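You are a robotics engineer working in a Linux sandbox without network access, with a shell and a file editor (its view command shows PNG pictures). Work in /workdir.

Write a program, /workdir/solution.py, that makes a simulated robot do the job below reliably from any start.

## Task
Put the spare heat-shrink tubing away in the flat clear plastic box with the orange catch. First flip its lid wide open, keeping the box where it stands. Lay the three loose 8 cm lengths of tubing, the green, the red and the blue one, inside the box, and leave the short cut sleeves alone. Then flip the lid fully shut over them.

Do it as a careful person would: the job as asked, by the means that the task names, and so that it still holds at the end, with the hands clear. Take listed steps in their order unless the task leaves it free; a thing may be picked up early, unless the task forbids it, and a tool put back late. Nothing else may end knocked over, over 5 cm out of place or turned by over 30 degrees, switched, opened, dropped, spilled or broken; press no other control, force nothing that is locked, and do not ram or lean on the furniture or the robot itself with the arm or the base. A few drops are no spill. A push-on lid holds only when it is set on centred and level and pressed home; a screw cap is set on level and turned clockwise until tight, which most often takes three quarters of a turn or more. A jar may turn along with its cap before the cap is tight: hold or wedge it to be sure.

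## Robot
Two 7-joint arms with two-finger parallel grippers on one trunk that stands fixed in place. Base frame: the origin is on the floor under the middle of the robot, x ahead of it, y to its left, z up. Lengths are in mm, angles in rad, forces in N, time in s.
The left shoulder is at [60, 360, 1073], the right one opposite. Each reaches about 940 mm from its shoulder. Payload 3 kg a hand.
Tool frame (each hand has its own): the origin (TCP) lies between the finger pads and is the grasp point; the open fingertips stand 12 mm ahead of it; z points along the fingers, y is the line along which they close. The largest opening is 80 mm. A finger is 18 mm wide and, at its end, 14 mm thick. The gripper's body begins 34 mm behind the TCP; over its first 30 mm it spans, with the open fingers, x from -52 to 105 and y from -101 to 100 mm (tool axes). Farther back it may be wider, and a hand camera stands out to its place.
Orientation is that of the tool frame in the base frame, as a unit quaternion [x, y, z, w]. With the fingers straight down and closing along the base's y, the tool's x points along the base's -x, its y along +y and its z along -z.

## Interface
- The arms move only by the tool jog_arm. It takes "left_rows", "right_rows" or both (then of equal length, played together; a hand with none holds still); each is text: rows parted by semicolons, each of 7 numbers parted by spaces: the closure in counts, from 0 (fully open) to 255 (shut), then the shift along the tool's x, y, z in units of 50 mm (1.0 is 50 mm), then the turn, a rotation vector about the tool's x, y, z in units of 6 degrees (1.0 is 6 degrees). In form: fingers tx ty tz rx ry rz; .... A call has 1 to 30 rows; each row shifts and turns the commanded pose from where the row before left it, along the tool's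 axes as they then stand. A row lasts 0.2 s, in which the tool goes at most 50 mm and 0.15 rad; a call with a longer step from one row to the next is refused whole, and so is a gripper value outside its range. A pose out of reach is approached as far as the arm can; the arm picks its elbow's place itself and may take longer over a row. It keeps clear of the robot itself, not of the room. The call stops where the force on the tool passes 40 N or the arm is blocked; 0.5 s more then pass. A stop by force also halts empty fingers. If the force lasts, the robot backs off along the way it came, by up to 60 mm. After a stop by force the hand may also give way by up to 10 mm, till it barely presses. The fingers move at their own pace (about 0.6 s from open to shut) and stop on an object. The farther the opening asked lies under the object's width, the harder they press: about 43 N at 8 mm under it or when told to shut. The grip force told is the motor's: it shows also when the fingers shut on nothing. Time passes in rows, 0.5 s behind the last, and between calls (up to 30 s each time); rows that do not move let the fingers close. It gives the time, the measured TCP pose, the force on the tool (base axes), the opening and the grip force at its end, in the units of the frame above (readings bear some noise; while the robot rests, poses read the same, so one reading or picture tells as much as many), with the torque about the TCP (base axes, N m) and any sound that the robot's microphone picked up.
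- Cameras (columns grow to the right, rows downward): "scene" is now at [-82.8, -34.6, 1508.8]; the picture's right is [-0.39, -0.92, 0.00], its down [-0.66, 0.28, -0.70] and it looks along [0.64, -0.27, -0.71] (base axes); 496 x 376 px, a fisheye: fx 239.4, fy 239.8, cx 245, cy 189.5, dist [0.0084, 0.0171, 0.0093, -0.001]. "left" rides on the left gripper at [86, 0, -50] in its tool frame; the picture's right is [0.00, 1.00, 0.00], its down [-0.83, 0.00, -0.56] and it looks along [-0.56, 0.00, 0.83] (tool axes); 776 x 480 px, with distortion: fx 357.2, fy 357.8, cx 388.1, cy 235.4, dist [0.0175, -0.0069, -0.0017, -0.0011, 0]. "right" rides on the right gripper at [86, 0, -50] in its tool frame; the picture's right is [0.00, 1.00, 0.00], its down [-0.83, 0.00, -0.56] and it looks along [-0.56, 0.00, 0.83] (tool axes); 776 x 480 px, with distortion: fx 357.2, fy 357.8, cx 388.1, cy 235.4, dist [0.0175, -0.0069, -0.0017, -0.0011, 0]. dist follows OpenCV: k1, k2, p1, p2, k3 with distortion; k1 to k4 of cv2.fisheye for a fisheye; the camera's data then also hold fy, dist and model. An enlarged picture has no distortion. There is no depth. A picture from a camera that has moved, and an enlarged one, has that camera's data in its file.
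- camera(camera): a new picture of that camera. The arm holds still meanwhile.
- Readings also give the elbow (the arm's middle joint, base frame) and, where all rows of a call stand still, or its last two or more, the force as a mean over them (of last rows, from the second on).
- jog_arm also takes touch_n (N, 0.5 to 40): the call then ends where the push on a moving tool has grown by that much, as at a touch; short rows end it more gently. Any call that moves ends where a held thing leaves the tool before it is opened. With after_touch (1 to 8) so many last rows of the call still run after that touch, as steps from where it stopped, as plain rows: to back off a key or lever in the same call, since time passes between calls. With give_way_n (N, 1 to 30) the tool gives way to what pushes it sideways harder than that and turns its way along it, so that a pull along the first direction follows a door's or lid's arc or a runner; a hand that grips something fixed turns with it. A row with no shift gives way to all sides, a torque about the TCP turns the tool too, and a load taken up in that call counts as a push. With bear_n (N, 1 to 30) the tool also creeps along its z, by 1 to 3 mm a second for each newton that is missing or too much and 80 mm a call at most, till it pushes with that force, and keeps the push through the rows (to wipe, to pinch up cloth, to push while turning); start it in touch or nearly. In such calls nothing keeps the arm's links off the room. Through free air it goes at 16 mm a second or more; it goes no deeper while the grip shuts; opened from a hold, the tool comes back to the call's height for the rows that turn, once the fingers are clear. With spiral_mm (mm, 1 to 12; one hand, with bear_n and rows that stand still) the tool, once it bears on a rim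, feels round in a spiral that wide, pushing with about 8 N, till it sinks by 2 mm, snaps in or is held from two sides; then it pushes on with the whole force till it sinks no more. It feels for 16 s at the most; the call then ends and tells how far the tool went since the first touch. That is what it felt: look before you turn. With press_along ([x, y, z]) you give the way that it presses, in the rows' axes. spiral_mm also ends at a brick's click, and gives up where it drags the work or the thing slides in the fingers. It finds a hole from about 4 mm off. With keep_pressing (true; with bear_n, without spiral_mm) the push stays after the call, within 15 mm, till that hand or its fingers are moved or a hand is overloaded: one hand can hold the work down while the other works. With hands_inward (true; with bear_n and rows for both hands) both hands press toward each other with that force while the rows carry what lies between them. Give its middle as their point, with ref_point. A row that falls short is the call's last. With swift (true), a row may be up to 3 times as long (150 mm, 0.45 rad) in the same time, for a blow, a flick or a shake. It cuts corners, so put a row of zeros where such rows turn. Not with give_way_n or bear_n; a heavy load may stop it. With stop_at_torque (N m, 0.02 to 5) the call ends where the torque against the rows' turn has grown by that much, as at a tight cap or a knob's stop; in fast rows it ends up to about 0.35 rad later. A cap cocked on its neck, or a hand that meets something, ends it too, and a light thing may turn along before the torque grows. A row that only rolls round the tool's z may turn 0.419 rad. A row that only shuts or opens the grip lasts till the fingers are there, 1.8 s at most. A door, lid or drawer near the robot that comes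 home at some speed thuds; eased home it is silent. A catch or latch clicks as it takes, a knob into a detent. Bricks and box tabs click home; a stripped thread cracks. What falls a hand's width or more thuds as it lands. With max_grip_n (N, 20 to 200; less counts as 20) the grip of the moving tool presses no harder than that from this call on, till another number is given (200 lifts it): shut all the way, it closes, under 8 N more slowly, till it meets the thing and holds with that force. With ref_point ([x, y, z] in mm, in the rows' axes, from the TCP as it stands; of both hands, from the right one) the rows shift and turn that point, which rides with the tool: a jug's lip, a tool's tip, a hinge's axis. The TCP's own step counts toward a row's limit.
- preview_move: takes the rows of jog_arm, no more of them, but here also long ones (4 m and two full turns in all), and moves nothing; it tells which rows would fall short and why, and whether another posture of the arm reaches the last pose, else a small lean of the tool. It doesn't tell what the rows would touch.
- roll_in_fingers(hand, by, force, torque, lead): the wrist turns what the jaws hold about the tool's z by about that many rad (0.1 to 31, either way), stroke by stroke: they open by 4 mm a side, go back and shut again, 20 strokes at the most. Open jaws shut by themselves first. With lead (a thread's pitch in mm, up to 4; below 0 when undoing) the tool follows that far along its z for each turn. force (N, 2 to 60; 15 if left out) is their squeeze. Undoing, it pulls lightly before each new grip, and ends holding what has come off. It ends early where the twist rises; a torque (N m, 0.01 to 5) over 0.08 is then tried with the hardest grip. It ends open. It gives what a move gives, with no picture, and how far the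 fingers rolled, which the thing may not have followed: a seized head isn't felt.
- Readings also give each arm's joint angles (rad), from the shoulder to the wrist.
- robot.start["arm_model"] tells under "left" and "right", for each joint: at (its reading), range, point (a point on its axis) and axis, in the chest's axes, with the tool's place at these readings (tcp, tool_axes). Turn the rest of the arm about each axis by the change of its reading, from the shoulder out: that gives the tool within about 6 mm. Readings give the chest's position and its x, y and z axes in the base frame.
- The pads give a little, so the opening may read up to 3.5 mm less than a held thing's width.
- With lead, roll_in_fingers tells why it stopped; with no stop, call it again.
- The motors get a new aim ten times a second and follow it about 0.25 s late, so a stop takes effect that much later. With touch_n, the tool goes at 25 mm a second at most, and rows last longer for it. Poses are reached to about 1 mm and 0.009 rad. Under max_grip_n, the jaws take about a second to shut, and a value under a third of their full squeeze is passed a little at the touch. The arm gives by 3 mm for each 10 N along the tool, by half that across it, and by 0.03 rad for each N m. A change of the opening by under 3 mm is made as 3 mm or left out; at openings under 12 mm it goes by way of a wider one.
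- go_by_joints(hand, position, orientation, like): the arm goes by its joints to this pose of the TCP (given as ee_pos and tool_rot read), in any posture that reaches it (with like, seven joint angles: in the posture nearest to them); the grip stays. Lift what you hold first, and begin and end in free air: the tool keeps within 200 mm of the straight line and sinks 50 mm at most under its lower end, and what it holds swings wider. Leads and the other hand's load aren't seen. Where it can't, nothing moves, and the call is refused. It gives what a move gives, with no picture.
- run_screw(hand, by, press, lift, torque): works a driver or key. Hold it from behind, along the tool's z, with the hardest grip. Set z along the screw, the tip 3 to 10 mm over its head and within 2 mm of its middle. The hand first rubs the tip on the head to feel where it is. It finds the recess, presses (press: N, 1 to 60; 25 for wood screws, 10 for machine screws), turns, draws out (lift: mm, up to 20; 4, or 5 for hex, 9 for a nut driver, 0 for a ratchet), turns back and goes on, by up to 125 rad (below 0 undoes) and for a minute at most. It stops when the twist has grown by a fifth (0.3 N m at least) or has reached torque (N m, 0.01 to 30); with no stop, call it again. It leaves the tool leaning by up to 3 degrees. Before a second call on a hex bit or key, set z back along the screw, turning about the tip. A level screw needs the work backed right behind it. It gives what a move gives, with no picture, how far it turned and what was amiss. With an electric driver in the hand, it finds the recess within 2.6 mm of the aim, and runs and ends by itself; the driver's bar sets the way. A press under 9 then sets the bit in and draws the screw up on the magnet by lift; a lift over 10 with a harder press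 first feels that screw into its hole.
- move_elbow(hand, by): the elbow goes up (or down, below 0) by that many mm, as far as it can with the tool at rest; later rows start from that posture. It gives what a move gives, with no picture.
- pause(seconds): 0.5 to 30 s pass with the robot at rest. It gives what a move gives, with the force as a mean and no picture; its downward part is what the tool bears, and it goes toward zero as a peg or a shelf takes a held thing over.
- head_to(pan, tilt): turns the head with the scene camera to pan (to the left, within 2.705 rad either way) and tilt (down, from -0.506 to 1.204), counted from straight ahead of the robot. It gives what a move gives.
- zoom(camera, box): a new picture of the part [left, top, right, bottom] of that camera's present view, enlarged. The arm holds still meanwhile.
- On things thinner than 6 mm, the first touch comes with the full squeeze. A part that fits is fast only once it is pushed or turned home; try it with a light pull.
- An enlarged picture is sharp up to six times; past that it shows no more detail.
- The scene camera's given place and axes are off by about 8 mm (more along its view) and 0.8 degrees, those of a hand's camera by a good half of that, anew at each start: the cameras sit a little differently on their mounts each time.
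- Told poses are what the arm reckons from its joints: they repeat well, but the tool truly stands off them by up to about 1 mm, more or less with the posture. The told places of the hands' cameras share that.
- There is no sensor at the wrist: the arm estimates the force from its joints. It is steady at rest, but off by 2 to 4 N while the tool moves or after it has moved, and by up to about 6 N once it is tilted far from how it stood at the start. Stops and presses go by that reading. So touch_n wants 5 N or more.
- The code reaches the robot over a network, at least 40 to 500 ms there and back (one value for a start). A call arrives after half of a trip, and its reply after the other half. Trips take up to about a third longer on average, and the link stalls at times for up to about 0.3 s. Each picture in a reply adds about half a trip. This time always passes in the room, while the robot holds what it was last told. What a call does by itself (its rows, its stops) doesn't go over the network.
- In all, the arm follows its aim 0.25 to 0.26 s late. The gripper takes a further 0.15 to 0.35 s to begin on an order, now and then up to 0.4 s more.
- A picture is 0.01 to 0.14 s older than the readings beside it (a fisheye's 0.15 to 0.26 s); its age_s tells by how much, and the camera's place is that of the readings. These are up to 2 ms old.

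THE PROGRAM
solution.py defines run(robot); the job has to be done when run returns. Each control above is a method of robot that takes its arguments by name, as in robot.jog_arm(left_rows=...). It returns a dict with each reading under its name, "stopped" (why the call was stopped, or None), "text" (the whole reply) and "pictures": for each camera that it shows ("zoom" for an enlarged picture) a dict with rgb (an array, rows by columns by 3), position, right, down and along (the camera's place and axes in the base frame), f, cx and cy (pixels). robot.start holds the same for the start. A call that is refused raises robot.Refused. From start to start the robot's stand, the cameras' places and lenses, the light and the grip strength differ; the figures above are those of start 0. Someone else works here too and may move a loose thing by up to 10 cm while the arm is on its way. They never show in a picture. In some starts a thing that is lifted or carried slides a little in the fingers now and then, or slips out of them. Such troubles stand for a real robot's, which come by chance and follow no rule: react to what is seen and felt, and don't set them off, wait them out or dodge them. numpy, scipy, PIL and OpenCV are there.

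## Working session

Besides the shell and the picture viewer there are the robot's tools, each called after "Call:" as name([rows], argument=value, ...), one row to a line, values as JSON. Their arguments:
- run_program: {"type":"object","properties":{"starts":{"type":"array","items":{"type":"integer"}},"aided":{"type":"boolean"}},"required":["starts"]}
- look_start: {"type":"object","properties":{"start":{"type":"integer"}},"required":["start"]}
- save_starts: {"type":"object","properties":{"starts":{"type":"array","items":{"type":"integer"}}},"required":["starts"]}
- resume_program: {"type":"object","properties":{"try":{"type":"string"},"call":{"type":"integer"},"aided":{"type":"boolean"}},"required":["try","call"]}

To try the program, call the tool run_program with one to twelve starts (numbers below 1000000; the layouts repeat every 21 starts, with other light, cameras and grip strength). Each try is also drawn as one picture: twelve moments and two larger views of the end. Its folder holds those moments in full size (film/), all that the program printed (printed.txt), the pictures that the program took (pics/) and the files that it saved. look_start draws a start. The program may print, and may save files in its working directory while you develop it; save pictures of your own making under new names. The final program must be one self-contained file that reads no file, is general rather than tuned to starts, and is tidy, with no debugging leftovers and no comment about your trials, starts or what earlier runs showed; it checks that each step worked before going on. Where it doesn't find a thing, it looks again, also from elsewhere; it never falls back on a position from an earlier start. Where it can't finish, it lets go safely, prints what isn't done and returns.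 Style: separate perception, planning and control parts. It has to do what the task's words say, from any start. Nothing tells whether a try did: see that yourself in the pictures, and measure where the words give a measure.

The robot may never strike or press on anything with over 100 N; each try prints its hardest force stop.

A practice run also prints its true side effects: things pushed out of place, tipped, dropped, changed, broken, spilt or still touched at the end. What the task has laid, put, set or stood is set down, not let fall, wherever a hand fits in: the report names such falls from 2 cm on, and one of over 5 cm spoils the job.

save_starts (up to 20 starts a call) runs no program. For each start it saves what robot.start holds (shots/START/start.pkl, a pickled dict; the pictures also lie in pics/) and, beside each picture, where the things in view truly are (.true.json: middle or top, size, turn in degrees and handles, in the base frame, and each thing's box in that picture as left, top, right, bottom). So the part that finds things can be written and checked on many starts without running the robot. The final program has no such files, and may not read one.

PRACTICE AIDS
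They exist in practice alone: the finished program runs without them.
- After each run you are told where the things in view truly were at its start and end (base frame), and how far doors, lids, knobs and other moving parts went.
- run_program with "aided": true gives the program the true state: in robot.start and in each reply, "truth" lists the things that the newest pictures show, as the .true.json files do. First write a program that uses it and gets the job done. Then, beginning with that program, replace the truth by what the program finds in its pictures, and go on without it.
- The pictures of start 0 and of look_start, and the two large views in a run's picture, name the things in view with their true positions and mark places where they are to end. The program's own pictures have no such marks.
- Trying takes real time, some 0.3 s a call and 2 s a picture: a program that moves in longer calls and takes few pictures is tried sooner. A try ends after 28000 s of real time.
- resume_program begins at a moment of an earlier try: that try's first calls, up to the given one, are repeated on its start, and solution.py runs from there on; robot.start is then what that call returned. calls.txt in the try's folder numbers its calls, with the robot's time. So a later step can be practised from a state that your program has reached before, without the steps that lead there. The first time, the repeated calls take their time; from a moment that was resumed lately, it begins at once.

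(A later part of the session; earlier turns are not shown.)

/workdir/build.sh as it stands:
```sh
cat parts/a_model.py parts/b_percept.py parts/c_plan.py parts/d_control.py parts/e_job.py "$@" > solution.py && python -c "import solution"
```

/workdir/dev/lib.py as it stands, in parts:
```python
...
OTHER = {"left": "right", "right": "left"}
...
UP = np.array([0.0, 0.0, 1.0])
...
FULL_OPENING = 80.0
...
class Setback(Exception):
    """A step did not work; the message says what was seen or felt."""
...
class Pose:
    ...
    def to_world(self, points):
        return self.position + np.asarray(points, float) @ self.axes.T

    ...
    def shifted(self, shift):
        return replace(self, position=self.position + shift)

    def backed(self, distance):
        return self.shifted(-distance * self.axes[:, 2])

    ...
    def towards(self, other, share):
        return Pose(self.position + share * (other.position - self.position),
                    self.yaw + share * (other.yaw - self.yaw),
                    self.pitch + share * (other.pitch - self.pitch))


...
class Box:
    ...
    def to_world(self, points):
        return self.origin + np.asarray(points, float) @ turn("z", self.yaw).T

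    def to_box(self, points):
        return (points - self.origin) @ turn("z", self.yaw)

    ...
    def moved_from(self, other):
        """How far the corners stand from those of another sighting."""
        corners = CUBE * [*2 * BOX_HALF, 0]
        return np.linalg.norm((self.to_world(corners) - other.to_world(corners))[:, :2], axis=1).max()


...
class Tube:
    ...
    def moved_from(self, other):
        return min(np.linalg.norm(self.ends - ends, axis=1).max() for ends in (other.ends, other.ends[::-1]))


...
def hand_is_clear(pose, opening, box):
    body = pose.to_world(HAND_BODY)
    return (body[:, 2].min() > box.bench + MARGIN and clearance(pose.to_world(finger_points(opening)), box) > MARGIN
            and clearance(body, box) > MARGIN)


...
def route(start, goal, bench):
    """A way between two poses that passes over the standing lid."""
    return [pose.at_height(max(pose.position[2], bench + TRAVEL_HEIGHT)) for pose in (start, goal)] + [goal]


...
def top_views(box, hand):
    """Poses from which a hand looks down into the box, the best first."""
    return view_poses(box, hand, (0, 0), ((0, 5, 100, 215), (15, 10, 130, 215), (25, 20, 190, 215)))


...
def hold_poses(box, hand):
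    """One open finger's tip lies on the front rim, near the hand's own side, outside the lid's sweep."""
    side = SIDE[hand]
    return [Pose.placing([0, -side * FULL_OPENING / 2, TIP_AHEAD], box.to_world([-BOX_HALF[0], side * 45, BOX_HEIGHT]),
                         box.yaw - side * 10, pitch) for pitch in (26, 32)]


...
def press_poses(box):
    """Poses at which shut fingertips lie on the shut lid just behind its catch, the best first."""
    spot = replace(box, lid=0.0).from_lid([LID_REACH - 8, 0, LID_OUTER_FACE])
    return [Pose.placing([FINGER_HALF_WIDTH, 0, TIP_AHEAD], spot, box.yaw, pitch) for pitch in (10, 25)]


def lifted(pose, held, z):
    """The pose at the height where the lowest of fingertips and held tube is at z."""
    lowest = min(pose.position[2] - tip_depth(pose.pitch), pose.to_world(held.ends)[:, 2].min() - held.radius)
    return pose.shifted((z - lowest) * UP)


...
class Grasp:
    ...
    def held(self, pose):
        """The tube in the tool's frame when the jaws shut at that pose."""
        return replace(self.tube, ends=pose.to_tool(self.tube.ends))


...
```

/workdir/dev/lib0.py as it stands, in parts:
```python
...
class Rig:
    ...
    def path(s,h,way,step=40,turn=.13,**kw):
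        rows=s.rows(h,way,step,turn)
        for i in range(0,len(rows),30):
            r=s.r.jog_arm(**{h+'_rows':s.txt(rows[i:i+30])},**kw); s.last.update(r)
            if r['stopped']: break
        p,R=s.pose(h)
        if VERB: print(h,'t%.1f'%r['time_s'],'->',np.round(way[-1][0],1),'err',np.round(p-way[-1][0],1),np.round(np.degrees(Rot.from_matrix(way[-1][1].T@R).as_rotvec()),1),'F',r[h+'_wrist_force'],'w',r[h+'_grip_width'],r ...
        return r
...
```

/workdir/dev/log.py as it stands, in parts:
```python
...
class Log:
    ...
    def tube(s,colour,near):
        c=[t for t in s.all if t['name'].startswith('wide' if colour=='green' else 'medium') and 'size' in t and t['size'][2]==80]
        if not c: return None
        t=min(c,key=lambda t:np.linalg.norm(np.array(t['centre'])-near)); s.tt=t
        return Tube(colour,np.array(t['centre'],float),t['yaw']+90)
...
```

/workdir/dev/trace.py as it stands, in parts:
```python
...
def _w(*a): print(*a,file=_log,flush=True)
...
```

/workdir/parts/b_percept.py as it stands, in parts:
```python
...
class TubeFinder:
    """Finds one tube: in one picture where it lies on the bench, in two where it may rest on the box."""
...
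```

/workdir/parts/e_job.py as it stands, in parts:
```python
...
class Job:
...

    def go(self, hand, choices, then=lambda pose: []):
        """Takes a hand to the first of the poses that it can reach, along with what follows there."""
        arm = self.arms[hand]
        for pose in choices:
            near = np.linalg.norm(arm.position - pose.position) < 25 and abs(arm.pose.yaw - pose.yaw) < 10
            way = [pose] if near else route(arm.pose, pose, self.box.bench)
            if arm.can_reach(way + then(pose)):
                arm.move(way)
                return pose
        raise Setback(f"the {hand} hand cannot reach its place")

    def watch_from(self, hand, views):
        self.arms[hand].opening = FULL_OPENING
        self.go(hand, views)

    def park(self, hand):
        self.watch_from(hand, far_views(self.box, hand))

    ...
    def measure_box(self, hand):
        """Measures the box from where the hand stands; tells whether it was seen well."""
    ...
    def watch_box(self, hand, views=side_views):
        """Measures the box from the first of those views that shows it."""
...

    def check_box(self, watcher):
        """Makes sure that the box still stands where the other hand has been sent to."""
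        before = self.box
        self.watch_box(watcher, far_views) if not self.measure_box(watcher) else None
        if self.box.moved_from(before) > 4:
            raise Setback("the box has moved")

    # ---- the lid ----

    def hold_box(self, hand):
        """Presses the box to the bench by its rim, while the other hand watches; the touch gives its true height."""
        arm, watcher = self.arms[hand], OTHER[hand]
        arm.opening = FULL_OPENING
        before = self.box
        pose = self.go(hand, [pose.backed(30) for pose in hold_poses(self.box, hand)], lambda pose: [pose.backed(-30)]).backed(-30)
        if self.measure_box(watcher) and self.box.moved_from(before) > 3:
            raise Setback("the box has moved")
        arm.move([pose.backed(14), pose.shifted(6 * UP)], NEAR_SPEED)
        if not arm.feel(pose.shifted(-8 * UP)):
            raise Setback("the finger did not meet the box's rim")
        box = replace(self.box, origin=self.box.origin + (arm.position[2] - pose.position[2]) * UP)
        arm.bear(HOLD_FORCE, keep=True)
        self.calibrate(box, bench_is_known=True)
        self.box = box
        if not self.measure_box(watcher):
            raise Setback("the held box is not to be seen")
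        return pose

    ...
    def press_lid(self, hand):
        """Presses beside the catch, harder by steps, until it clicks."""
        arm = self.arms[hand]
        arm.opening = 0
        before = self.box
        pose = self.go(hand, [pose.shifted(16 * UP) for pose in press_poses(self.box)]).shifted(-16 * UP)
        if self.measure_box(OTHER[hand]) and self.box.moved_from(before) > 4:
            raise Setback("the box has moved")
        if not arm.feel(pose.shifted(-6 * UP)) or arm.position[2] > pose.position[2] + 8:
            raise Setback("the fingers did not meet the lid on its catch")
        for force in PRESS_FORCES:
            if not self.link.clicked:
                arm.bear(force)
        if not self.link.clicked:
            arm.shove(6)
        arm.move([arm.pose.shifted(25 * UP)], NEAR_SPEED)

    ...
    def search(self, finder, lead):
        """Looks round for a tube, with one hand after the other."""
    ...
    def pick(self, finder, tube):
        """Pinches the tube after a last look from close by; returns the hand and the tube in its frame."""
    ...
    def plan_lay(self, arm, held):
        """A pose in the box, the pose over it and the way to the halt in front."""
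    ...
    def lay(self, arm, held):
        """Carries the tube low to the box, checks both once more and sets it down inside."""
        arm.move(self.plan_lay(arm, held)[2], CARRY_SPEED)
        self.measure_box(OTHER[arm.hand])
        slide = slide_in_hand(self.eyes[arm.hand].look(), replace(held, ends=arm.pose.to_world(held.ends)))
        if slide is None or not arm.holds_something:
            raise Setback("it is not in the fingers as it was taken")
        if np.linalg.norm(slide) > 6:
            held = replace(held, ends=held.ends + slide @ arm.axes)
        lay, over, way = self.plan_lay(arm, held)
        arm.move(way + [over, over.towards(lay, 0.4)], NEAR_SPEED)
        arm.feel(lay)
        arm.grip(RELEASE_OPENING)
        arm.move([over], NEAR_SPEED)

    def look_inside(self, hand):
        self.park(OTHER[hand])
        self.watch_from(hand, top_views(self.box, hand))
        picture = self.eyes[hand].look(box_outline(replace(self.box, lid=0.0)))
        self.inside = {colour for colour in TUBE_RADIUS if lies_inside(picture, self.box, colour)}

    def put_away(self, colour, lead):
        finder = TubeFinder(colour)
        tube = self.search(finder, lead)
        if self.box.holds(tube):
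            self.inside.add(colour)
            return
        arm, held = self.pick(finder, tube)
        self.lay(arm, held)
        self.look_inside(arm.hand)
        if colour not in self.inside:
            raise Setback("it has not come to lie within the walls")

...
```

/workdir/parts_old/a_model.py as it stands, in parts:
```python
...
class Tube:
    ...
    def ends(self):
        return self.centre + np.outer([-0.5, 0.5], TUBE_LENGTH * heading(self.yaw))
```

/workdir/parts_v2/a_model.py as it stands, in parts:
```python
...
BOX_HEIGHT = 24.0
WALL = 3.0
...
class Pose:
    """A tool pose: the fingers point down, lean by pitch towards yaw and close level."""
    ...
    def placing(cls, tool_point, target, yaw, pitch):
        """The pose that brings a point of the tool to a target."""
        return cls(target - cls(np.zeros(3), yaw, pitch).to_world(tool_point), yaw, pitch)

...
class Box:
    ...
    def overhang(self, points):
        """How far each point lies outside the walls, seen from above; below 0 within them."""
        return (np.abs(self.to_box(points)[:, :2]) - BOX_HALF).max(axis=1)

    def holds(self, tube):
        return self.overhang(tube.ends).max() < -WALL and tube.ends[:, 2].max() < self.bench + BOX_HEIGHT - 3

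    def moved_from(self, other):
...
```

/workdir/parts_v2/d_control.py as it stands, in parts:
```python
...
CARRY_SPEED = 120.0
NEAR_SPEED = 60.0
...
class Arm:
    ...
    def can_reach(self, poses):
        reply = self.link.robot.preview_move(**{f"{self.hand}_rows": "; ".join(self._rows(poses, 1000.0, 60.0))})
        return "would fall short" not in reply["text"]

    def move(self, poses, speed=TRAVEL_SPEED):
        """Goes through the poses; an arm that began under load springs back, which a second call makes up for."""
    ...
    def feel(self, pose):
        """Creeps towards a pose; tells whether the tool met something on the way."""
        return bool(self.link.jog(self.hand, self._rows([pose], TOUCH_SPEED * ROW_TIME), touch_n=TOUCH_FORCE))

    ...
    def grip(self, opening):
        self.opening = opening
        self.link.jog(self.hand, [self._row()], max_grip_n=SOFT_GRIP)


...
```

```bash
cd /workdir; python - <<'E'
def sub(f,a,b):
    s=open(f).read(); assert s.count(a)==1,(f,a,s.count(a)); open(f,'w').write(s.replace(a,b))
J='parts/e_job.py'
sub(J,'''    def check_box(self, watcher):
        """Makes sure that the box still stands where the other hand has been sent to."""
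        before = self.box
        self.watch_box(watcher, far_views) if not self.measure_box(watcher) else None
        if self.box.moved_from(before) > 4:
            raise Setback("the box has moved")
''','''    def follow_box(self, watcher):
        """Measures the box anew with the hand that is not at work; returns how far it has moved."""
        before = self.box
        if not self.measure_box(watcher):
            self.watch_box(watcher, far_views)
        return self.box.moved_from(before)
''')
sub(J,'''        arm.opening = FULL_OPENING
        before = self.box
        pose = self.go(hand, [pose.backed(30) for pose in hold_poses(self.box, hand)], lambda pose: [pose.backed(-30)]).backed(-30)
        if self.measure_box(watcher) and self.box.moved_from(before) > 3:
''','''        arm.opening = FULL_OPENING
        pose = self.go(hand, hold_poses(self.box, hand), short=30)
        if self.follow_box(watcher) > 3:
''')
sub(J,'''        if not self.measure_box(watcher):
            raise Setback("the held box is not to be seen")
''','''        self.follow_box(watcher)
''')
sub(J,'''        before = self.box
        pose = self.go(hand, [pose.shifted(16 * UP) for pose in press_poses(self.box)]).shifted(-16 * UP)
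        if self.measure_box(OTHER[hand]) and self.box.moved_from(before) > 4:
''','''        pose = self.go(hand, press_poses(self.box), short=18)
        if self.follow_box(OTHER[hand]) > 4:
''')
sub(J,'''    def go(self, hand, choices, then=lambda pose: []):
        """Takes a hand to the first of the poses that it can reach, along with what follows there."""
        arm = self.arms[hand]
        for pose in choices:
            near = np.linalg.norm(arm.position - pose.position) < 25 and abs(arm.pose.yaw - pose.yaw) < 10
            way = [pose] if near else route(arm.pose, pose, self.box.bench)
            if arm.can_reach(way + then(pose)):
''','''    def go(self, hand, choices, short=0):
        """Takes a hand to the first of the poses that it can reach, or that far short of it; returns that pose."""
        arm = self.arms[hand]
        for pose in choices:
            halt = pose.backed(short)
            near = np.linalg.norm(arm.position - halt.position) < 25 and abs(arm.pose.yaw - halt.yaw) < 10
            way = [halt] if near else route(arm.pose, halt, self.box.bench)
            if arm.can_reach(way + [pose]):
''')
sub(J,'''        if not arm.feel(pose.shifted(-6 * UP)) or''','''        if not arm.feel(pose.backed(-6)) or''')
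sub(J,"        self.measure_box(OTHER[arm.hand])\n","        self.follow_box(OTHER[arm.hand])\n")
sub(J,"        self.watch_from(hand, top_views(self.box, hand))\n","        self.watch_box(hand, top_views)\n")
sub(J,'''        finder = TubeFinder(colour)
''','''        self.watch_box(OTHER[lead], far_views)
        finder = TubeFinder(colour)
''')
E
python - <<'E'
import sys; sys.path.insert(0,'/workdir/dev')
E
cat > dev/slip.py <<'E'

# dev harness: let each tube fall once on its way into the box
exec(open('/workdir/dev/slip_plan.py').read())
_lay=Job.lay; _done=set()
def _slip(self,arm,held):
    key=int(round((self.box.origin[1])/50))
    share=PLAN[key].get(held.colour)
    if held.colour in _done or share is None: return _lay(self,arm,held)
    _done.add(held.colour)
    lay,over,way=self.plan_lay(arm,held)
    if share>=0:
        arm.move(way,CARRY_SPEED); arm.move([way[-1].towards(over,share)],NEAR_SPEED)
    else:
        arm.move(way[:2]+[way[1].towards(way[2],-share)],CARRY_SPEED)
    _w('--- drop at',self.box.to_box(arm.pose.to_world(held.centre)))
    arm.grip(20); arm.grip(0)
    raise Setback('test slip')
Job.lay=_slip
E
cat > dev/slip_plan.py <<'E'
PLAN={0:dict(green=0.62,red=0.45,blue=0.72),
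      1:dict(green=0.75,red=0.58,blue=-0.4),
      -1:dict(green=0.5,red=0.8,blue=0.6)}
E
sh build.sh dev/trace.py dev/slip.py; rm -f log.txt; sed -n '/def press_lid/,/def shut_lid/p' parts/e_job.py
```

```text
    def press_lid(self, hand):
        """Presses beside the catch, harder by steps, until it clicks."""
        arm = self.arms[hand]
        arm.opening = 0
        pose = self.go(hand, press_poses(self.box), short=18)
        if self.follow_box(OTHER[hand]) > 4:
            raise Setback("the box has moved")
        if not arm.feel(pose.backed(-6)) or arm.position[2] > pose.position[2] + 8:
            raise Setback("the fingers did not meet the lid on its catch")
        for force in PRESS_FORCES:
            if not self.link.clicked:
                arm.bear(force)
        if not self.link.clicked:
            arm.shove(6)
        arm.move([arm.pose.shifted(25 * UP)], NEAR_SPEED)

    def shut_lid(self, hand):
```

Call:
run_program(starts=[2,1,0])

```text
start 2: the program ran to its end; ended at 306 s after 205 calls; force stops 0; side effects: none; picture: runs/021_start2/film.png
truly, at the start (base frame, mm): tubing box lid middle [701.0, 0.0, 841.0], turned to 18.6 degrees (shut 0.0, open 110.0); wide heat-shrink tubing middle [720.0, -220.0, 803.0], turned -90.0 degrees; tubing box top [700.0, 0.0, 802.0], turned -90.0 degrees; medium heat-shrink tubing middle [720.0, 220.0, 803.0], turned -90.0 degrees; medium heat-shrink tubing middle [800.0, -160.0, 803.0], turned 0.0 degrees; wide heat-shrink tubing middle [666.0, 2.0, 806.0], turned 1.0 degrees; tubing box middle [700.0, 0.0, 812.0], turned -90.0 degrees; narrow heat-shrink tubing middle [717.0, -4.0, 804.0], turned 1.0 degrees; narrow heat-shrink tubing middle [729.0, 1.0, 804.0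], turned 0.0 degrees; tweezers leaf middle [873.0, -266.0, 807.0], turned to 5.0 degrees (shut 5.0, open 0.0); curved tweezers middle [873.0, -266.0, 803.0], turned -90.0 degrees
truly, at the end (base frame, mm): tubing box lid middle [705.0, -1.0, 825.0], turned to -0.0 degrees (shut 0.0, open 110.0); wide heat-shrink tubing middle [695.0, -22.0, 806.0], turned -36.0 degrees; tubing box top [706.0, -1.0, 802.0], turned -90.0 degrees; medium heat-shrink tubing middle [710.0, 13.0, 808.0], turned 136.0 degrees; medium heat-shrink tubing middle [683.0, -1.0, 810.0], turned -175.0 degrees; tubing box middle [706.0, -1.0, 812.0], turned -90.0 degrees; wide heat-shrink tubing middle [671.0, 1.0, 806.0], turned -1.0 degrees; narrow heat-shrink tubing middle [724.0, -5.0, 804.0], turned 1.0 degrees; narrow heat-shrink tubing middle [736.0, 0.0, 804.0], turned 0.0 degrees; tweezers leaf middle [873.0, -266.0, 807.0], turned to 5.0 degrees (shut 5.0, open 0.0); curved tweezers middle [873.0, -266.0, 803.0], turned -90.0 degrees; video chip middle [959.0, -178.0, 811.0], turned -90.0 degrees; flux brush middle [909.0, 45.0, 807.0], turned -28.0 degrees; phase trimmer wheel middle [986.0, -250.0, 810.0], turned to -0.0 degrees (shut -130.0, open 130.0); upright blue capacitor middle [1013.0, -189.0, 824.0], turned to -0.0 degrees (shut 0.0, open 68.0); bus buffer chip middle [979.0, -281.0, 811.0], turned -90.0 degrees
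truly, parts that move: tubing box lid turns from 0 (shut) to 110 (open) degrees: 18.6 at the start, -0 to 107.7 on the way, -0 at the end; tweezers leaf turns from 5 (shut) to 0 (open) degrees: 5 at the start, 5 to 5 on the way, 5 at the end; upright blue capacitor turns from 0 (shut) to 68 (open) degrees: -0 at the start, -0 to -0 on the way, -0 at the end; phase trimmer wheel turns from -130 (shut) to 130 (open) degrees: -0 at the start, -0 to -0 on the way, -0 at the end
Could not put the green tube away: test slip
Could not put the red tube away: test slip
Could not put the blue tube away: test slip
Done: the three tubes lie in the box and its lid is shut.

start 1: the program ran to its end; ended at 324 s after 267 calls; force stops 0; side effects: none; picture: runs/021_start1/film.png
truly, at the start (base frame, mm): tubing box lid middle [701.0, 50.0, 841.0], turned to 18.6 degrees (shut 0.0, open 110.0); wide heat-shrink tubing middle [720.0, -170.0, 803.0], turned -90.0 degrees; tubing box top [700.0, 50.0, 802.0], turned -90.0 degrees; medium heat-shrink tubing middle [720.0, 270.0, 803.0], turned -90.0 degrees; medium heat-shrink tubing middle [800.0, -110.0, 803.0], turned 0.0 degrees; wide heat-shrink tubing middle [666.0, 52.0, 806.0], turned 1.0 degrees; tubing box middle [700.0, 50.0, 812.0], turned -90.0 degrees; narrow heat-shrink tubing middle [717.0, 47.0, 804.0], turned 1.0 degrees; narrow heat-shrink tubing middle [729.0, 52.0, 804.0], turned 0.0 degrees; tweezers leaf middle [873.0, -216.0, 807.0], turned to 5.0 degrees (shut 5.0, open 0.0); curved tweezers middle [873.0, -216.0, 803.0], turned -90.0 degrees; fine heat-shrink sleeve middle [860.0, -302.0, 803.0], turned -15.0 degrees; thin heat-shrink sleeve middle [866.0, -332.0, 803.0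], turned -125.0 degrees; thin heat-shrink sleeve middle [888.0, -302.0, 803.0], turned -70.0 degrees
truly, at the end (base frame, mm): tubing box lid middle [706.0, 49.0, 825.0], turned to -0.0 degrees (shut 0.0, open 110.0); wide heat-shrink tubing middle [706.0, 28.0, 808.0], turned 135.0 degrees; tubing box top [707.0, 49.0, 802.0], turned -89.0 degrees; medium heat-shrink tubing middle [694.0, 55.0, 805.0], turned -20.0 degrees; medium heat-shrink tubing middle [708.0, 49.0, 810.0], turned -56.0 degrees; tubing box middle [707.0, 49.0, 812.0], turned -89.0 degrees; wide heat-shrink tubing middle [669.0, 50.0, 806.0], turned 1.0 degrees; narrow heat-shrink tubing middle [727.0, 46.0, 804.0], turned 3.0 degrees; narrow heat-shrink tubing middle [736.0, 51.0, 804.0], turned 1.0 degrees; tweezers leaf middle [873.0, -216.0, 807.0], turned to 5.0 degrees (shut 5.0, open 0.0); curved tweezers middle [873.0, -216.0, 803.0], turned -90.0 degrees; fine heat-shrink sleeve middle [860.0, -302.0, 803.0], turned -15.0 degrees; flux brush middle [909.0, 95.0, 807.0], turned -28.0 degrees; thin heat-shrink sleeve middle [888.0, -302.0, 803.0], turned -70.0 degrees; bus buffer chip middle [979.0, -230.0, 811.0], turned -90.0 degrees; processor chip middle [950.0, -292.0, 811.0], turned -90.0 degrees
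truly, parts that move: tubing box lid turns from 0 (shut) to 110 (open) degrees: 18.6 at the start, -0 to 105.8 on the way, -0 at the end; tweezers leaf turns from 5 (shut) to 0 (open) degrees: 5 at the start, 5 to 5 on the way, 5 at the end; upright blue capacitor turns from 0 (shut) to 68 (open) degrees: -0 at the start, -0 to -0 on the way, -0 at the end; phase trimmer wheel turns from -130 (shut) to 130 (open) degrees: -0 at the start, -0 to -0 on the way, -0 at the end
Could not put the green tube away: test slip
Could not put the green tube away: there is no free way into the box
Could not put the red tube away: test slip
Could not put the blue tube away: test slip
Done: the three tubes lie in the box and its lid is shut.

start 0: the program ran to its end; ended at 277 s after 208 calls; force stops 0; side effects: none; picture: runs/021_start0/film.png
truly, at the start (base frame, mm): tubing box lid middle [751.0, -50.0, 841.0], turned to 18.6 degrees (shut 0.0, open 110.0); wide heat-shrink tubing middle [770.0, -270.0, 803.0], turned -90.0 degrees; tubing box top [750.0, -50.0, 802.0], turned -90.0 degrees; medium heat-shrink tubing middle [770.0, 170.0, 803.0], turned -90.0 degrees; medium heat-shrink tubing middle [850.0, -210.0, 803.0], turned 0.0 degrees; wide heat-shrink tubing middle [716.0, -48.0, 806.0], turned 1.0 degrees; tubing box middle [750.0, -50.0, 812.0], turned -90.0 degrees; narrow heat-shrink tubing middle [767.0, -53.0, 804.0], turned 1.0 degrees; narrow heat-shrink tubing middle [779.0, -48.0, 804.0], turned 0.0 degrees
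truly, at the end (base frame, mm): tubing box lid middle [757.0, -48.0, 825.0], turned to -0.0 degrees (shut 0.0, open 110.0); wide heat-shrink tubing middle [761.0, -68.0, 809.0], turned 137.0 degrees; tubing box top [758.0, -48.0, 802.0], turned -87.0 degrees; medium heat-shrink tubing middle [756.0, -40.0, 805.0], turned 158.0 degrees; medium heat-shrink tubing middle [739.0, -44.0, 805.0], turned -8.0 degrees; tubing box middle [758.0, -48.0, 812.0], turned -87.0 degrees; wide heat-shrink tubing middle [723.0, -48.0, 806.0], turned 4.0 degrees; narrow heat-shrink tubing middle [776.0, -51.0, 804.0], turned 4.0 degrees; narrow heat-shrink tubing middle [788.0, -45.0, 804.0], turned 4.0 degrees; tweezers leaf middle [923.0, -316.0, 807.0], turned to 5.0 degrees (shut 5.0, open 0.0); curved tweezers middle [923.0, -316.0, 803.0], turned -90.0 degrees; video chip middle [1009.0, -228.0, 811.0], turned -90.0 degrees; flux brush middle [959.0, -5.0, 807.0], turned -28.0 degrees; thin heat-shrink sleeve middle [938.0, -402.0, 803.0], turned -70.0 degrees; upright blue capacitor middle [1063.0, -239.0, 824.0], turned to -0.0 degrees (shut 0.0, open 68.0); phase trimmer wheel middle [1036.0, -300.0, 810.0], turned to -0.0 degrees (shut -130.0, open 130.0)
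truly, parts that move: tubing box lid turns from 0 (shut) to 110 (open) degrees: 18.6 at the start, -0 to 107.5 on the way, -0 at the end; tweezers leaf turns from 5 (shut) to 0 (open) degrees: 5 at the start, 5 to 5 on the way, 5 at the end; upright blue capacitor turns from 0 (shut) to 68 (open) degrees: -0 at the start, -0 to -0 on the way, -0 at the end; phase trimmer wheel turns from -130 (shut) to 130 (open) degrees: -0 at the start, -0 to -0 on the way, -0 at the end
Could not put the green tube away: test slip
Could not put the red tube away: test slip
Could not put the blue tube away: test slip
Done: the three tubes lie in the box and its lid is shut.
```

```bash
cd /workdir; for s in 2 1 0; do echo == $s; sed -e 's/np.float64//g; s/array//g; s/cpu.*//; s/\[(\[.*//' runs/021_start$s/log.txt | cut -c1-110 | grep -E "drop|search|hover|pick|EXC|look_inside|, False, " ; done
```

```text
== 2
search ('green', ([ 722.3, -221. ,  803.8]), (78.45233574101466)) 
hover ('right', ([ 707.8, -221. ,  813.8]), 0, 12, 26.0) 
pick (7.0, ([-12. ,  -0.2,  13. ])) 
--- drop at [-37.4 -18.1  39.4]
search ('green', ([692.9, -19.9, 811. ]), (82.21010929815641)) 
search ('red', ([721.6, 220.6, 802.9]), (78.24131093323992)) 
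hover ('left', ([707.1, 220.5, 813.8]), 0, 12, 26.0) 
pick (5.2, ([-12. ,   0.8,  14. ])) 
--- drop at [-54.5  19.   38.4]
search ('red', ([626.6,  26.7, 802.9]), (80.15467178830214)) 
hover ('left', ([618.5,  14.7, 813.8]), 56, 12, 26.0) 
pick (5.2, ([-12.2,   0.4,  14.2])) 
look_inside {'green', 'red'} 
search ('blue', ([ 802.4, -160.9,  802.9]), (78.50908947132802)) 
hover ('right', ([ 802.6, -175.3,  813.8]), 91, 12, 26.0) 
pick (5.2, ([-12.4,   0.1,  14.2])) 
--- drop at [-27.1  -0.4  38.6]
search ('blue', ([679.7,   0. , 809.5]), (78.68164445434601)) 
== 1
search ('green', ([ 719.9, -170.5,  803. ]), (78.21718220817077)) 
hover ('right', ([ 705.4, -170.5,  813. ]), 0, 12, 26.0) 
pick (6.8, ([-12. ,   0.6,  13.4])) 
--- drop at [-24.4 -17.9  39.2]
search ('green', ([691. ,  22.2, 815.4]), (78.84230181251404)) 
hover ('left', ([694.6,  25.9, 823.3]), 45, 12, 26.0) 
pick (7.4, ([6.6, 0.1, 6.6])) 
plan_lay EXC Setback('there is no free way into the box')
search ('green', ([690.7,  22.5, 815.6]), (78.73775205224054)) 
hover ('left', ([694.4,  26.2, 823.5]), 46, 12, 26.0) 
pick (7.0, ([6.7, 0. , 6.3])) 
look_inside {'green'} 
search ('red', ([720.4, 270.1, 802.1]), (79.38971421870792)) 
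hover ('left', ([705.9, 270.1, 813. ]), 0, 12, 26.0) 
pick (5.3, ([-11.2,  -0.1,  15.4])) 
--- drop at [-40.9  15.7  38.2]
search ('red', ([690.5,  55.4, 804.5]), (78.57708011210391)) 
search ('blue', ([ 799.8, -110.7,  802.1]), (78.46916208413388)) 
hover ('right', ([ 799.9, -125.2,  813. ]), 91, 12, 26.0) 
pick (5.3, ([-12.2,  -0.2,  14.2])) 
--- drop at [  14.4 -162.3   35.3]
search ('blue', ([ 721.6, -113.7,  802.1]), (79.75751662292375)) 
hover ('right', ([ 719.1, -128. ,  813. ]), 80, 12, 26.0) 
pick (5.3, ([-12.1,   0.5,  14.4])) 
look_inside {'red', 'blue', 'green'} 
== 0
search ('green', ([ 769.5, -269.4,  803.4]), (78.34966659890264)) 
hover ('right', ([ 755. , -269.3,  813.4]), 0, 12, 26.0) 
pick (7.0, ([-12.6,   0.3,  13.3])) 
--- drop at [-49.1 -17.6  39.3]
search ('green', ([660.9, -55.6, 803.4]), (79.68950945989454)) 
hover ('right', ([654.8, -68.7, 813.4]), 65, 12, 26.0) 
pick (6.9, ([-12.2,   0. ,  13.5])) 
look_inside {'green'} 
search ('red', ([769.1, 170.5, 802.5]), (79.27534542943744)) 
hover ('left', ([754.6, 170.5, 813.4]), 0, 12, 26.0) 
pick (5.2, ([-11.5,  -0.4,  13.9])) 
--- drop at [-19.7  15.9  39.1]
search ('red', ([740.8, -36.2, 811.1]), (78.9824943722287)) 
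search ('blue', ([ 850.3, -208.8,  802.5]), (79.75114932042254)) 
hover ('right', ([ 850.2, -223.3,  813.4]), 90, 12, 26.0) 
pick (5.2, ([-12. ,   0.6,  14.8])) 
--- drop at [-39.5  -0.8  37.7]
search ('blue', ([732.4, -45.7, 807.3]), (79.9238204705182)) 
```

```bash
cd /workdir; python - <<'E'
def sub(f,a,b):
    s=open(f).read(); assert s.count(a)==1,(f,a,s.count(a)); open(f,'w').write(s.replace(a,b))
sub('parts/a_model.py','''        return self.overhang(tube.ends).max() < -WALL and tube.ends[:, 2].max() < self.bench + BOX_HEIGHT - 3
''','''        """Whether the tube lies within the walls and under the rim."""
        top = tube.ends[:, 2].max() + tube.radius
        return self.overhang(tube.ends).max() < -WALL and top < self.bench + BOX_HEIGHT - 2
''')
E
cat > dev/scatter.py <<'E'

# dev harness: lead with the left hand; after opening, move the tubes to awkward places, then go on as usual
PLAN={}
exec(open('/workdir/dev/scatter_plan.py').read())
_p=Job.persist
Job.persist=lambda self,task,step:_p(self,task,lambda hand:step(OTHER[hand]))
_pa=Job.put_away; _first=[1]
def _put(self,colour,lead):
    if _first:
      _first.pop()
      key=int(round((self.box.origin[1])/50))
      for c,(u,v,yaw,z) in PLAN.get(key,{}).items():
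        f=TubeFinder(c); arm,held=self.pick(f,self.search(f,'right'))
        p=lifted(Pose.placing(held.centre,self.box.to_world([u,v,0]),yaw,arm.pose.pitch),held,self.box.bench+z)
        ok=all(hand_is_clear(p.shifted(r*UP),20,self.box) for r in range(0,150,15)) and arm.can_reach(route(arm.pose,p,self.box.bench))
        _w('--- place',c,ok)
        if not ok: p=arm.pose
        arm.move(route(arm.pose,p,self.box.bench),CARRY_SPEED); arm.grip(20); arm.move([p.shifted(160*UP)]); self.park(arm.hand)
      _w('--- scattered')
    _pa(self,colour,lead)
Job.put_away=_put
E
cat > dev/scatter_plan.py <<'E'
PLAN={0:dict(blue=(172,-150,80,5),green=(-20,-135,-30,3),red=(100,170,-80,3)),
      1:dict(blue=(110,-70,85,3),green=(-70,-250,50,3),red=(10,125,-20,3)),
      -1:dict(green=(110,-230,30,3),red=(60,300,-60,3),blue=(30,-95,0,3))}
E
sh build.sh dev/trace.py dev/scatter.py; rm -f log.txt
```

```text
(no output)
```

Call:
run_program(starts=[5,4,3])

```text
start 5: the program ran to its end; ended at 368 s after 237 calls; force stops 0; side effects: none; picture: runs/022_start5/film.png
truly, at the start (base frame, mm): tubing box lid middle [701.0, 0.0, 841.0], turned to 18.6 degrees (shut 0.0, open 110.0); wide heat-shrink tubing middle [720.0, -220.0, 803.0], turned -90.0 degrees; tubing box top [700.0, 0.0, 802.0], turned -90.0 degrees; medium heat-shrink tubing middle [720.0, 220.0, 803.0], turned -90.0 degrees; medium heat-shrink tubing middle [800.0, -160.0, 803.0], turned 0.0 degrees; wide heat-shrink tubing middle [666.0, 2.0, 806.0], turned 1.0 degrees; tubing box middle [700.0, 0.0, 812.0], turned -90.0 degrees; narrow heat-shrink tubing middle [717.0, -3.0, 804.0], turned 1.0 degrees; tweezers leaf middle [873.0, -266.0, 807.0], turned to 5.0 degrees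 (shut 5.0, open 0.0); curved tweezers middle [873.0, -266.0, 803.0], turned -90.0 degrees; narrow heat-shrink tubing middle [729.0, 2.0, 804.0], turned 0.0 degrees; fine heat-shrink sleeve middle [860.0, -352.0, 803.0], turned -15.0 degrees; thin heat-shrink sleeve middle [866.0, -382.0, 803.0], turned -125.0 degrees; thin heat-shrink sleeve middle [888.0, -352.0, 803.0], turned -70.0 degrees; wide heat-shrink sleeve middle [884.0, -422.0, 805.0], turned -80.0 degrees
truly, at the end (base frame, mm): tubing box lid middle [705.0, -1.0, 825.0], turned to -0.0 degrees (shut 0.0, open 110.0); wide heat-shrink tubing middle [706.0, -21.0, 809.0], turned -47.0 degrees; tubing box top [706.0, -1.0, 802.0], turned -91.0 degrees; medium heat-shrink tubing middle [705.0, 16.0, 811.0], turned 129.0 degrees; medium heat-shrink tubing middle [703.0, 0.0, 811.0], turned -59.0 degrees; wide heat-shrink tubing middle [672.0, 2.0, 806.0], turned 0.0 degrees; tubing box middle [706.0, -1.0, 812.0], turned -91.0 degrees; narrow heat-shrink tubing middle [735.0, 1.0, 804.0], turned -1.0 degrees; narrow heat-shrink tubing middle [723.0, -4.0, 804.0], turned 1.0 degrees; flux brush middle [909.0, 45.0, 807.0], turned -28.0 degrees; tweezers leaf middle [873.0, -266.0, 807.0], turned to 5.0 degrees (shut 5.0, open 0.0); curved tweezers middle [873.0, -266.0, 803.0], turned -90.0 degrees; fine heat-shrink sleeve middle [860.0, -352.0, 803.0], turned -15.0 degrees; thin heat-shrink sleeve middle [866.0, -382.0, 803.0], turned -125.0 degrees; thin heat-shrink sleeve middle [888.0, -352.0, 803.0], turned -70.0 degrees; solvent dish middle [1000.0, 85.0, 815.0], turned -90.0 degrees
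truly, parts that move: tubing box lid turns from 0 (shut) to 110 (open) degrees: 18.6 at the start, -0 to 106.2 on the way, -0 at the end; tweezers leaf turns from 5 (shut) to 0 (open) degrees: 5 at the start, 5 to 5 on the way, 5 at the end; upright blue capacitor turns from 0 (shut) to 68 (open) degrees: -0 at the start, -0 to -0 on the way, -0 at the end; phase trimmer wheel turns from -130 (shut) to 130 (open) degrees: -0 at the start, -0 to -0 on the way, -0 at the end
Done: the three tubes lie in the box and its lid is shut.

start 4: the program ran to its end; ended at 309 s after 235 calls; force stops 0; side effects: none; picture: runs/022_start4/film.png
truly, at the start (base frame, mm): tubing box lid middle [701.0, 50.0, 841.0], turned to 18.6 degrees (shut 0.0, open 110.0); wide heat-shrink tubing middle [720.0, -170.0, 803.0], turned -90.0 degrees; tubing box top [700.0, 50.0, 802.0], turned -90.0 degrees; medium heat-shrink tubing middle [720.0, 270.0, 803.0], turned -90.0 degrees; medium heat-shrink tubing middle [800.0, -110.0, 803.0], turned 0.0 degrees; wide heat-shrink tubing middle [666.0, 52.0, 806.0], turned 1.0 degrees; tubing box middle [700.0, 50.0, 812.0], turned -90.0 degrees; narrow heat-shrink tubing middle [717.0, 46.0, 804.0], turned 1.0 degrees; narrow heat-shrink tubing middle [729.0, 51.0, 804.0], turned 0.0 degrees; tweezers leaf middle [873.0, -216.0, 807.0], turned to 5.0 degrees (shut 5.0, open 0.0); curved tweezers middle [873.0, -216.0, 803.0], turned -90.0 degrees; fine heat-shrink sleeve middle [860.0, -302.0, 803.0], turned -15.0 degrees; thin heat-shrink sleeve middle [866.0, -332.0, 803.0], turned -125.0 degrees; thin heat-shrink sleeve middle [888.0, -302.0, 803.0], turned -70.0 degrees; wide heat-shrink sleeve middle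 [884.0, -372.0, 805.0], turned -80.0 degrees; wide heat-shrink sleeve middle [868.0, -410.0, 805.0], turned -25.0 degrees
truly, at the end (base frame, mm): tubing box lid middle [707.0, 50.0, 825.0], turned to -0.0 degrees (shut 0.0, open 110.0); wide heat-shrink tubing middle [707.0, 33.0, 811.0], turned -60.0 degrees; tubing box top [709.0, 50.0, 802.0], turned -91.0 degrees; medium heat-shrink tubing middle [708.0, 64.0, 811.0], turned -60.0 degrees; medium heat-shrink tubing middle [707.0, 48.0, 811.0], turned -60.0 degrees; wide heat-shrink tubing middle [674.0, 53.0, 806.0], turned 0.0 degrees; tubing box middle [709.0, 50.0, 812.0], turned -91.0 degrees; narrow heat-shrink tubing middle [738.0, 51.0, 804.0], turned -1.0 degrees; narrow heat-shrink tubing middle [726.0, 47.0, 804.0], turned 1.0 degrees; flux brush middle [909.0, 95.0, 807.0], turned -28.0 degrees; tweezers leaf middle [873.0, -216.0, 807.0], turned to 5.0 degrees (shut 5.0, open 0.0); curved tweezers middle [873.0, -216.0, 803.0], turned -90.0 degrees; thin heat-shrink sleeve middle [888.0, -302.0, 803.0], turned -70.0 degrees; solvent dish middle [1000.0, 135.0, 815.0], turned -90.0 degrees; wand cable middle [998.0, 289.0, 807.0]; processor chip middle [949.0, -292.0, 811.0], turned -90.0 degrees
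truly, parts that move: tubing box lid turns from 0 (shut) to 110 (open) degrees: 18.6 at the start, -0 to 104 on the way, -0 at the end; tweezers leaf turns from 5 (shut) to 0 (open) degrees: 5 at the start, 5 to 5 on the way, 5 at the end; upright blue capacitor turns from 0 (shut) to 68 (open) degrees: -0 at the start, -0 to -0 on the way, -0 at the end; phase trimmer wheel turns from -130 (shut) to 130 (open) degrees: -0 at the start, -0 to -0 on the way, -0 at the end
Done: the three tubes lie in the box and its lid is shut.

start 3: the program ran to its end; ended at 376 s after 229 calls; force stops 0; side effects: none; picture: runs/022_start3/film.png
truly, at the start (base frame, mm): tubing box lid middle [751.0, -50.0, 841.0], turned to 18.6 degrees (shut 0.0, open 110.0); wide heat-shrink tubing middle [770.0, -270.0, 803.0], turned -90.0 degrees; tubing box top [750.0, -50.0, 802.0], turned -90.0 degrees; medium heat-shrink tubing middle [770.0, 170.0, 803.0], turned -90.0 degrees; medium heat-shrink tubing middle [850.0, -210.0, 803.0], turned 0.0 degrees; tubing box middle [750.0, -50.0, 812.0], turned -90.0 degrees; narrow heat-shrink tubing middle [767.0, -54.0, 804.0], turned 1.0 degrees; narrow heat-shrink tubing middle [779.0, -49.0, 804.0], turned 0.0 degrees
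truly, at the end (base frame, mm): tubing box lid middle [756.0, -50.0, 825.0], turned to -0.0 degrees (shut 0.0, open 110.0); wide heat-shrink tubing middle [758.0, -69.0, 809.0], turned -47.0 degrees; tubing box top [757.0, -50.0, 802.0], turned -90.0 degrees; medium heat-shrink tubing middle [756.0, -38.0, 811.0], turned -59.0 degrees; medium heat-shrink tubing middle [756.0, -51.0, 811.0], turned -59.0 degrees; wide heat-shrink tubing middle [723.0, -47.0, 806.0], turned 0.0 degrees; tubing box middle [757.0, -50.0, 812.0], turned -90.0 degrees; narrow heat-shrink tubing middle [786.0, -49.0, 804.0], turned 0.0 degrees; narrow heat-shrink tubing middle [774.0, -53.0, 804.0], turned 1.0 degrees; flux brush middle [959.0, -5.0, 807.0], turned -28.0 degrees; tweezers leaf middle [923.0, -316.0, 807.0], turned to 5.0 degrees (shut 5.0, open 0.0); curved tweezers middle [923.0, -316.0, 803.0], turned -90.0 degrees; solvent dish middle [1050.0, 35.0, 815.0], turned -90.0 degrees; wand cable middle [1048.0, 189.0, 807.0]; processor chip middle [1000.0, -392.0, 811.0], turned -90.0 degrees; video chip middle [1009.0, -228.0, 811.0], turned -90.0 degrees
truly, parts that move: tubing box lid turns from 0 (shut) to 110 (open) degrees: 18.6 at the start, -0 to 105.8 on the way, -0 at the end; tweezers leaf turns from 5 (shut) to 0 (open) degrees: 5 at the start, 5 to 5 on the way, 5 at the end; upright blue capacitor turns from 0 (shut) to 68 (open) degrees: -0 at the start, -0 to -0 on the way, -0 at the end; phase trimmer wheel turns from -130 (shut) to 130 (open) degrees: -0 at the start, -0 to -0 on the way, -0 at the end; board power switch slides from 0 (shut) to 6 (open) mm: 0 at the start, 0 to 0 on the way, 0 at the end; vice screw knob turns from 0 (shut) to 2340 (open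) degrees: 0 at the start, 0 to 0 on the way, 0 at the end; vice jaw slides from 0 (shut) to 26 (open) mm: 0 at the start, 0 to 0 on the way, 0 at the end; hue trimmer wheel turns from -130 (shut) to 130 (open) degrees: -0 at the start, -0 to -0 on the way, -0 at the end
Done: the three tubes lie in the box and its lid is shut.
```

```bash
cd /workdir; for s in 5 4 3; do echo == $s; sed -e 's/np.float64//g; s/array//g; s/cpu.*//; s/\[(\[.*//' runs/022_start$s/log.txt | cut -c1-110 | grep -E "\-\-\-|search|hover|EXC|, False, |bear" ; done; awk '{if (p && $2-p>9) print FILENAME,$0,$2-p; p=$2}' runs/022_start5/calls.txt runs/022_start3/calls.txt
```

```text
== 5
bear ((6.0,), (833.7), None) 
search ('blue', ([ 799.6, -160.9,  802.2]), (78.64733072753242)) 
hover ('right', ([ 799.5, -175.4,  813.1]), 90, 12, 26.0) 
--- place blue False
search ('green', ([ 719.3, -220.8,  803.1]), (79.19771301120251)) 
hover ('right', ([ 704.8, -220.8,  813.1]), 0, 12, 26.0) 
--- place green True
search ('red', ([719. , 219.1, 802.2]), (80.020871007706)) 
hover ('left', ([704.5, 219.1, 813.1]), 0, 12, 26.0) 
--- place red True
--- scattered
search ('green', ([ 677.3, -137.7,  803.1]), (79.63668329868251)) 
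hover ('right', ([ 664.7, -130.5,  813.1]), -30, 12, 26.0) 
search ('red', ([802.6, 166.4, 802.2]), (79.26542403025167)) 
hover ('left', ([800.1, 180.7, 813.1]), -80, 12, 26.0) 
search ('blue', ([ 796.6, -161.2,  802.2]), (79.23553890807533)) 
hover ('right', ([ 796.4, -175.7,  813.1]), 89, 12, 26.0) 
bear ((6.0,), (833.6), None) 
bear ((10.0,), (843.0), None) 
bear ((15.0,), (840.1), 'click') 
== 4
bear ((6.0,), (834.3), None) 
search ('blue', ([ 800.6, -110.6,  802.6]), (79.00033271871955)) 
hover ('right', ([ 800.6, -125.1,  813.5]), 90, 12, 26.0) 
--- place blue True
search ('green', ([ 719.5, -170.6,  803.5]), (78.19211944223035)) 
hover ('right', ([ 705. , -170.5,  813.5]), 0, 12, 26.0) 
--- place green True
search ('red', ([719.4, 269.1, 802.6]), (79.37890369573886)) 
hover ('left', ([704.9, 269. , 813.5]), 0, 12, 26.0) 
--- place red True
--- scattered
search ('green', ([ 628.9, -198. ,  803.5]), (79.42169292680904)) 
hover ('right', ([ 619.6, -209.1,  813.5]), 50, 12, 26.0) 
search ('red', ([716.8, 175.3, 802.6]), (79.69426315478809)) 
hover ('left', ([703.2, 180.3, 813.5]), -20, 12, 26.0) 
search ('blue', ([812.1, -25.3, 802.6]), (77.09264406718434)) 
hover ('right', ([811. , -39.7, 813.5]), 85, 12, 26.0) 
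hover ('right', ([810.8, -36.5, 813.5]), 85, 12, 26.0) 
bear ((6.0,), (834.3), None) 
bear ((10.0,), (842.5), None) 
bear ((15.0,), (839.5), 'click') 
== 3
bear ((6.0,), (835.1), None) 
search ('green', ([ 771.4, -270.7,  804.4]), (78.4066935845157)) 
hover ('right', ([ 756.9, -270.7,  814.4]), 0, 12, 26.0) 
--- place green True
search ('red', ([771.4, 169.4, 803.5]), (79.23446341285484)) 
hover ('left', ([756.9, 169.5, 814.4]), 0, 12, 26.0) 
--- place red True
search ('blue', ([ 852. , -211. ,  803.5]), (79.0640318233271)) 
hover ('right', ([ 852. , -225.5,  814.4]), 90, 12, 26.0) 
--- place blue True
--- scattered
search ('green', ([ 859.1, -285.2,  804.4]), (76.13166953127585)) 
hover ('right', ([ 846.5, -292.3,  814.4]), 30, 12, 26.0) 
search ('red', ([819.8, 249.5, 803.5]), (78.85769891545083)) 
hover ('left', ([812.6, 262.1, 814.4]), -60, 12, 26.0) 
search ('blue', ([ 782.1, -146.8,  803.5]), (78.1039774644064)) 
hover ('right', ([ 767.6, -146.8,  814.4]), 0, 12, 26.0) 
bear ((6.0,), (835.0), None) grep: warning: stray \ before -
grep: warning: stray \ before -
grep: warning: stray \ before -
grep: warning: stray \ before -
grep: warning: stray \ before -
grep: warning: stray \ before -
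```

```bash
cd /workdir; python - <<'E'
def sub(f,a,b):
    s=open(f).read(); assert s.count(a)==1,(f,a,s.count(a)); open(f,'w').write(s.replace(a,b))
J='parts/e_job.py'
sub(J,'''    # ---- the lid ----

''','''    # ---- the lid ----

    def approach(self, hand, choices):
        """Brings a hand nearly to a pose on the box; the other sees twice that the box has stayed put."""
        pose = self.go(hand, choices, short=110)
        for gap, speed in ((60, CARRY_SPEED), (18, NEAR_SPEED)):
            if self.follow_box(OTHER[hand]) > 4:
                raise Setback("the box has moved")
            self.arms[hand].move([pose.backed(gap)], speed)
        return pose

''')
sub(J,'''        arm, watcher = self.arms[hand], OTHER[hand]
        arm.opening = FULL_OPENING
        pose = self.go(hand, hold_poses(self.box, hand), short=30)
        if self.follow_box(watcher) > 3:
            raise Setback("the box has moved")
''','''        arm = self.arms[hand]
        arm.opening = FULL_OPENING
        pose = self.approach(hand, hold_poses(self.box, hand))
''')
sub(J,"        self.follow_box(watcher)\n        return pose","        self.follow_box(OTHER[hand])\n        return pose")
sub(J,'''        pose = self.go(hand, press_poses(self.box), short=18)
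        if self.follow_box(OTHER[hand]) > 4:
            raise Setback("the box has moved")
''','''        pose = self.approach(hand, press_poses(self.box))
''')
sub(J,'''        """Presses the box to the bench by its rim, while the other hand watches; the touch gives its true height."""''','''        """Presses the box to the bench by its rim; the touch also gives its true height."""''')
E
sh build.sh; awk 'length>120{print FILENAME": "FNR": "length}' parts/*.py; python -m pyflakes solution.py 2>&1 | head; python - <<'E'
import re,ast
s=open('/workdir/solution.py').read(); t=ast.parse(s)
names=set()
for n in ast.walk(t):
    if isinstance(n,(ast.FunctionDef,ast.ClassDef)): names.add(n.name)
for n in t.body:
    if isinstance(n,ast.Assign):
        for x in ast.walk(n.targets[0]):
            if isinstance(x,ast.Name): names.add(x.id)
print([n for n in names if len(re.findall(r'\b'+n+r'\b',s))<2])
E
```

```text
parts/b_percept.py: 159: 124
parts/c_plan.py: 99: 121
parts/c_plan.py: 145: 123
parts/c_plan.py: 189: 121
parts/c_plan.py: 228: 127
python3.13: No module named pyflakes
['run']
```

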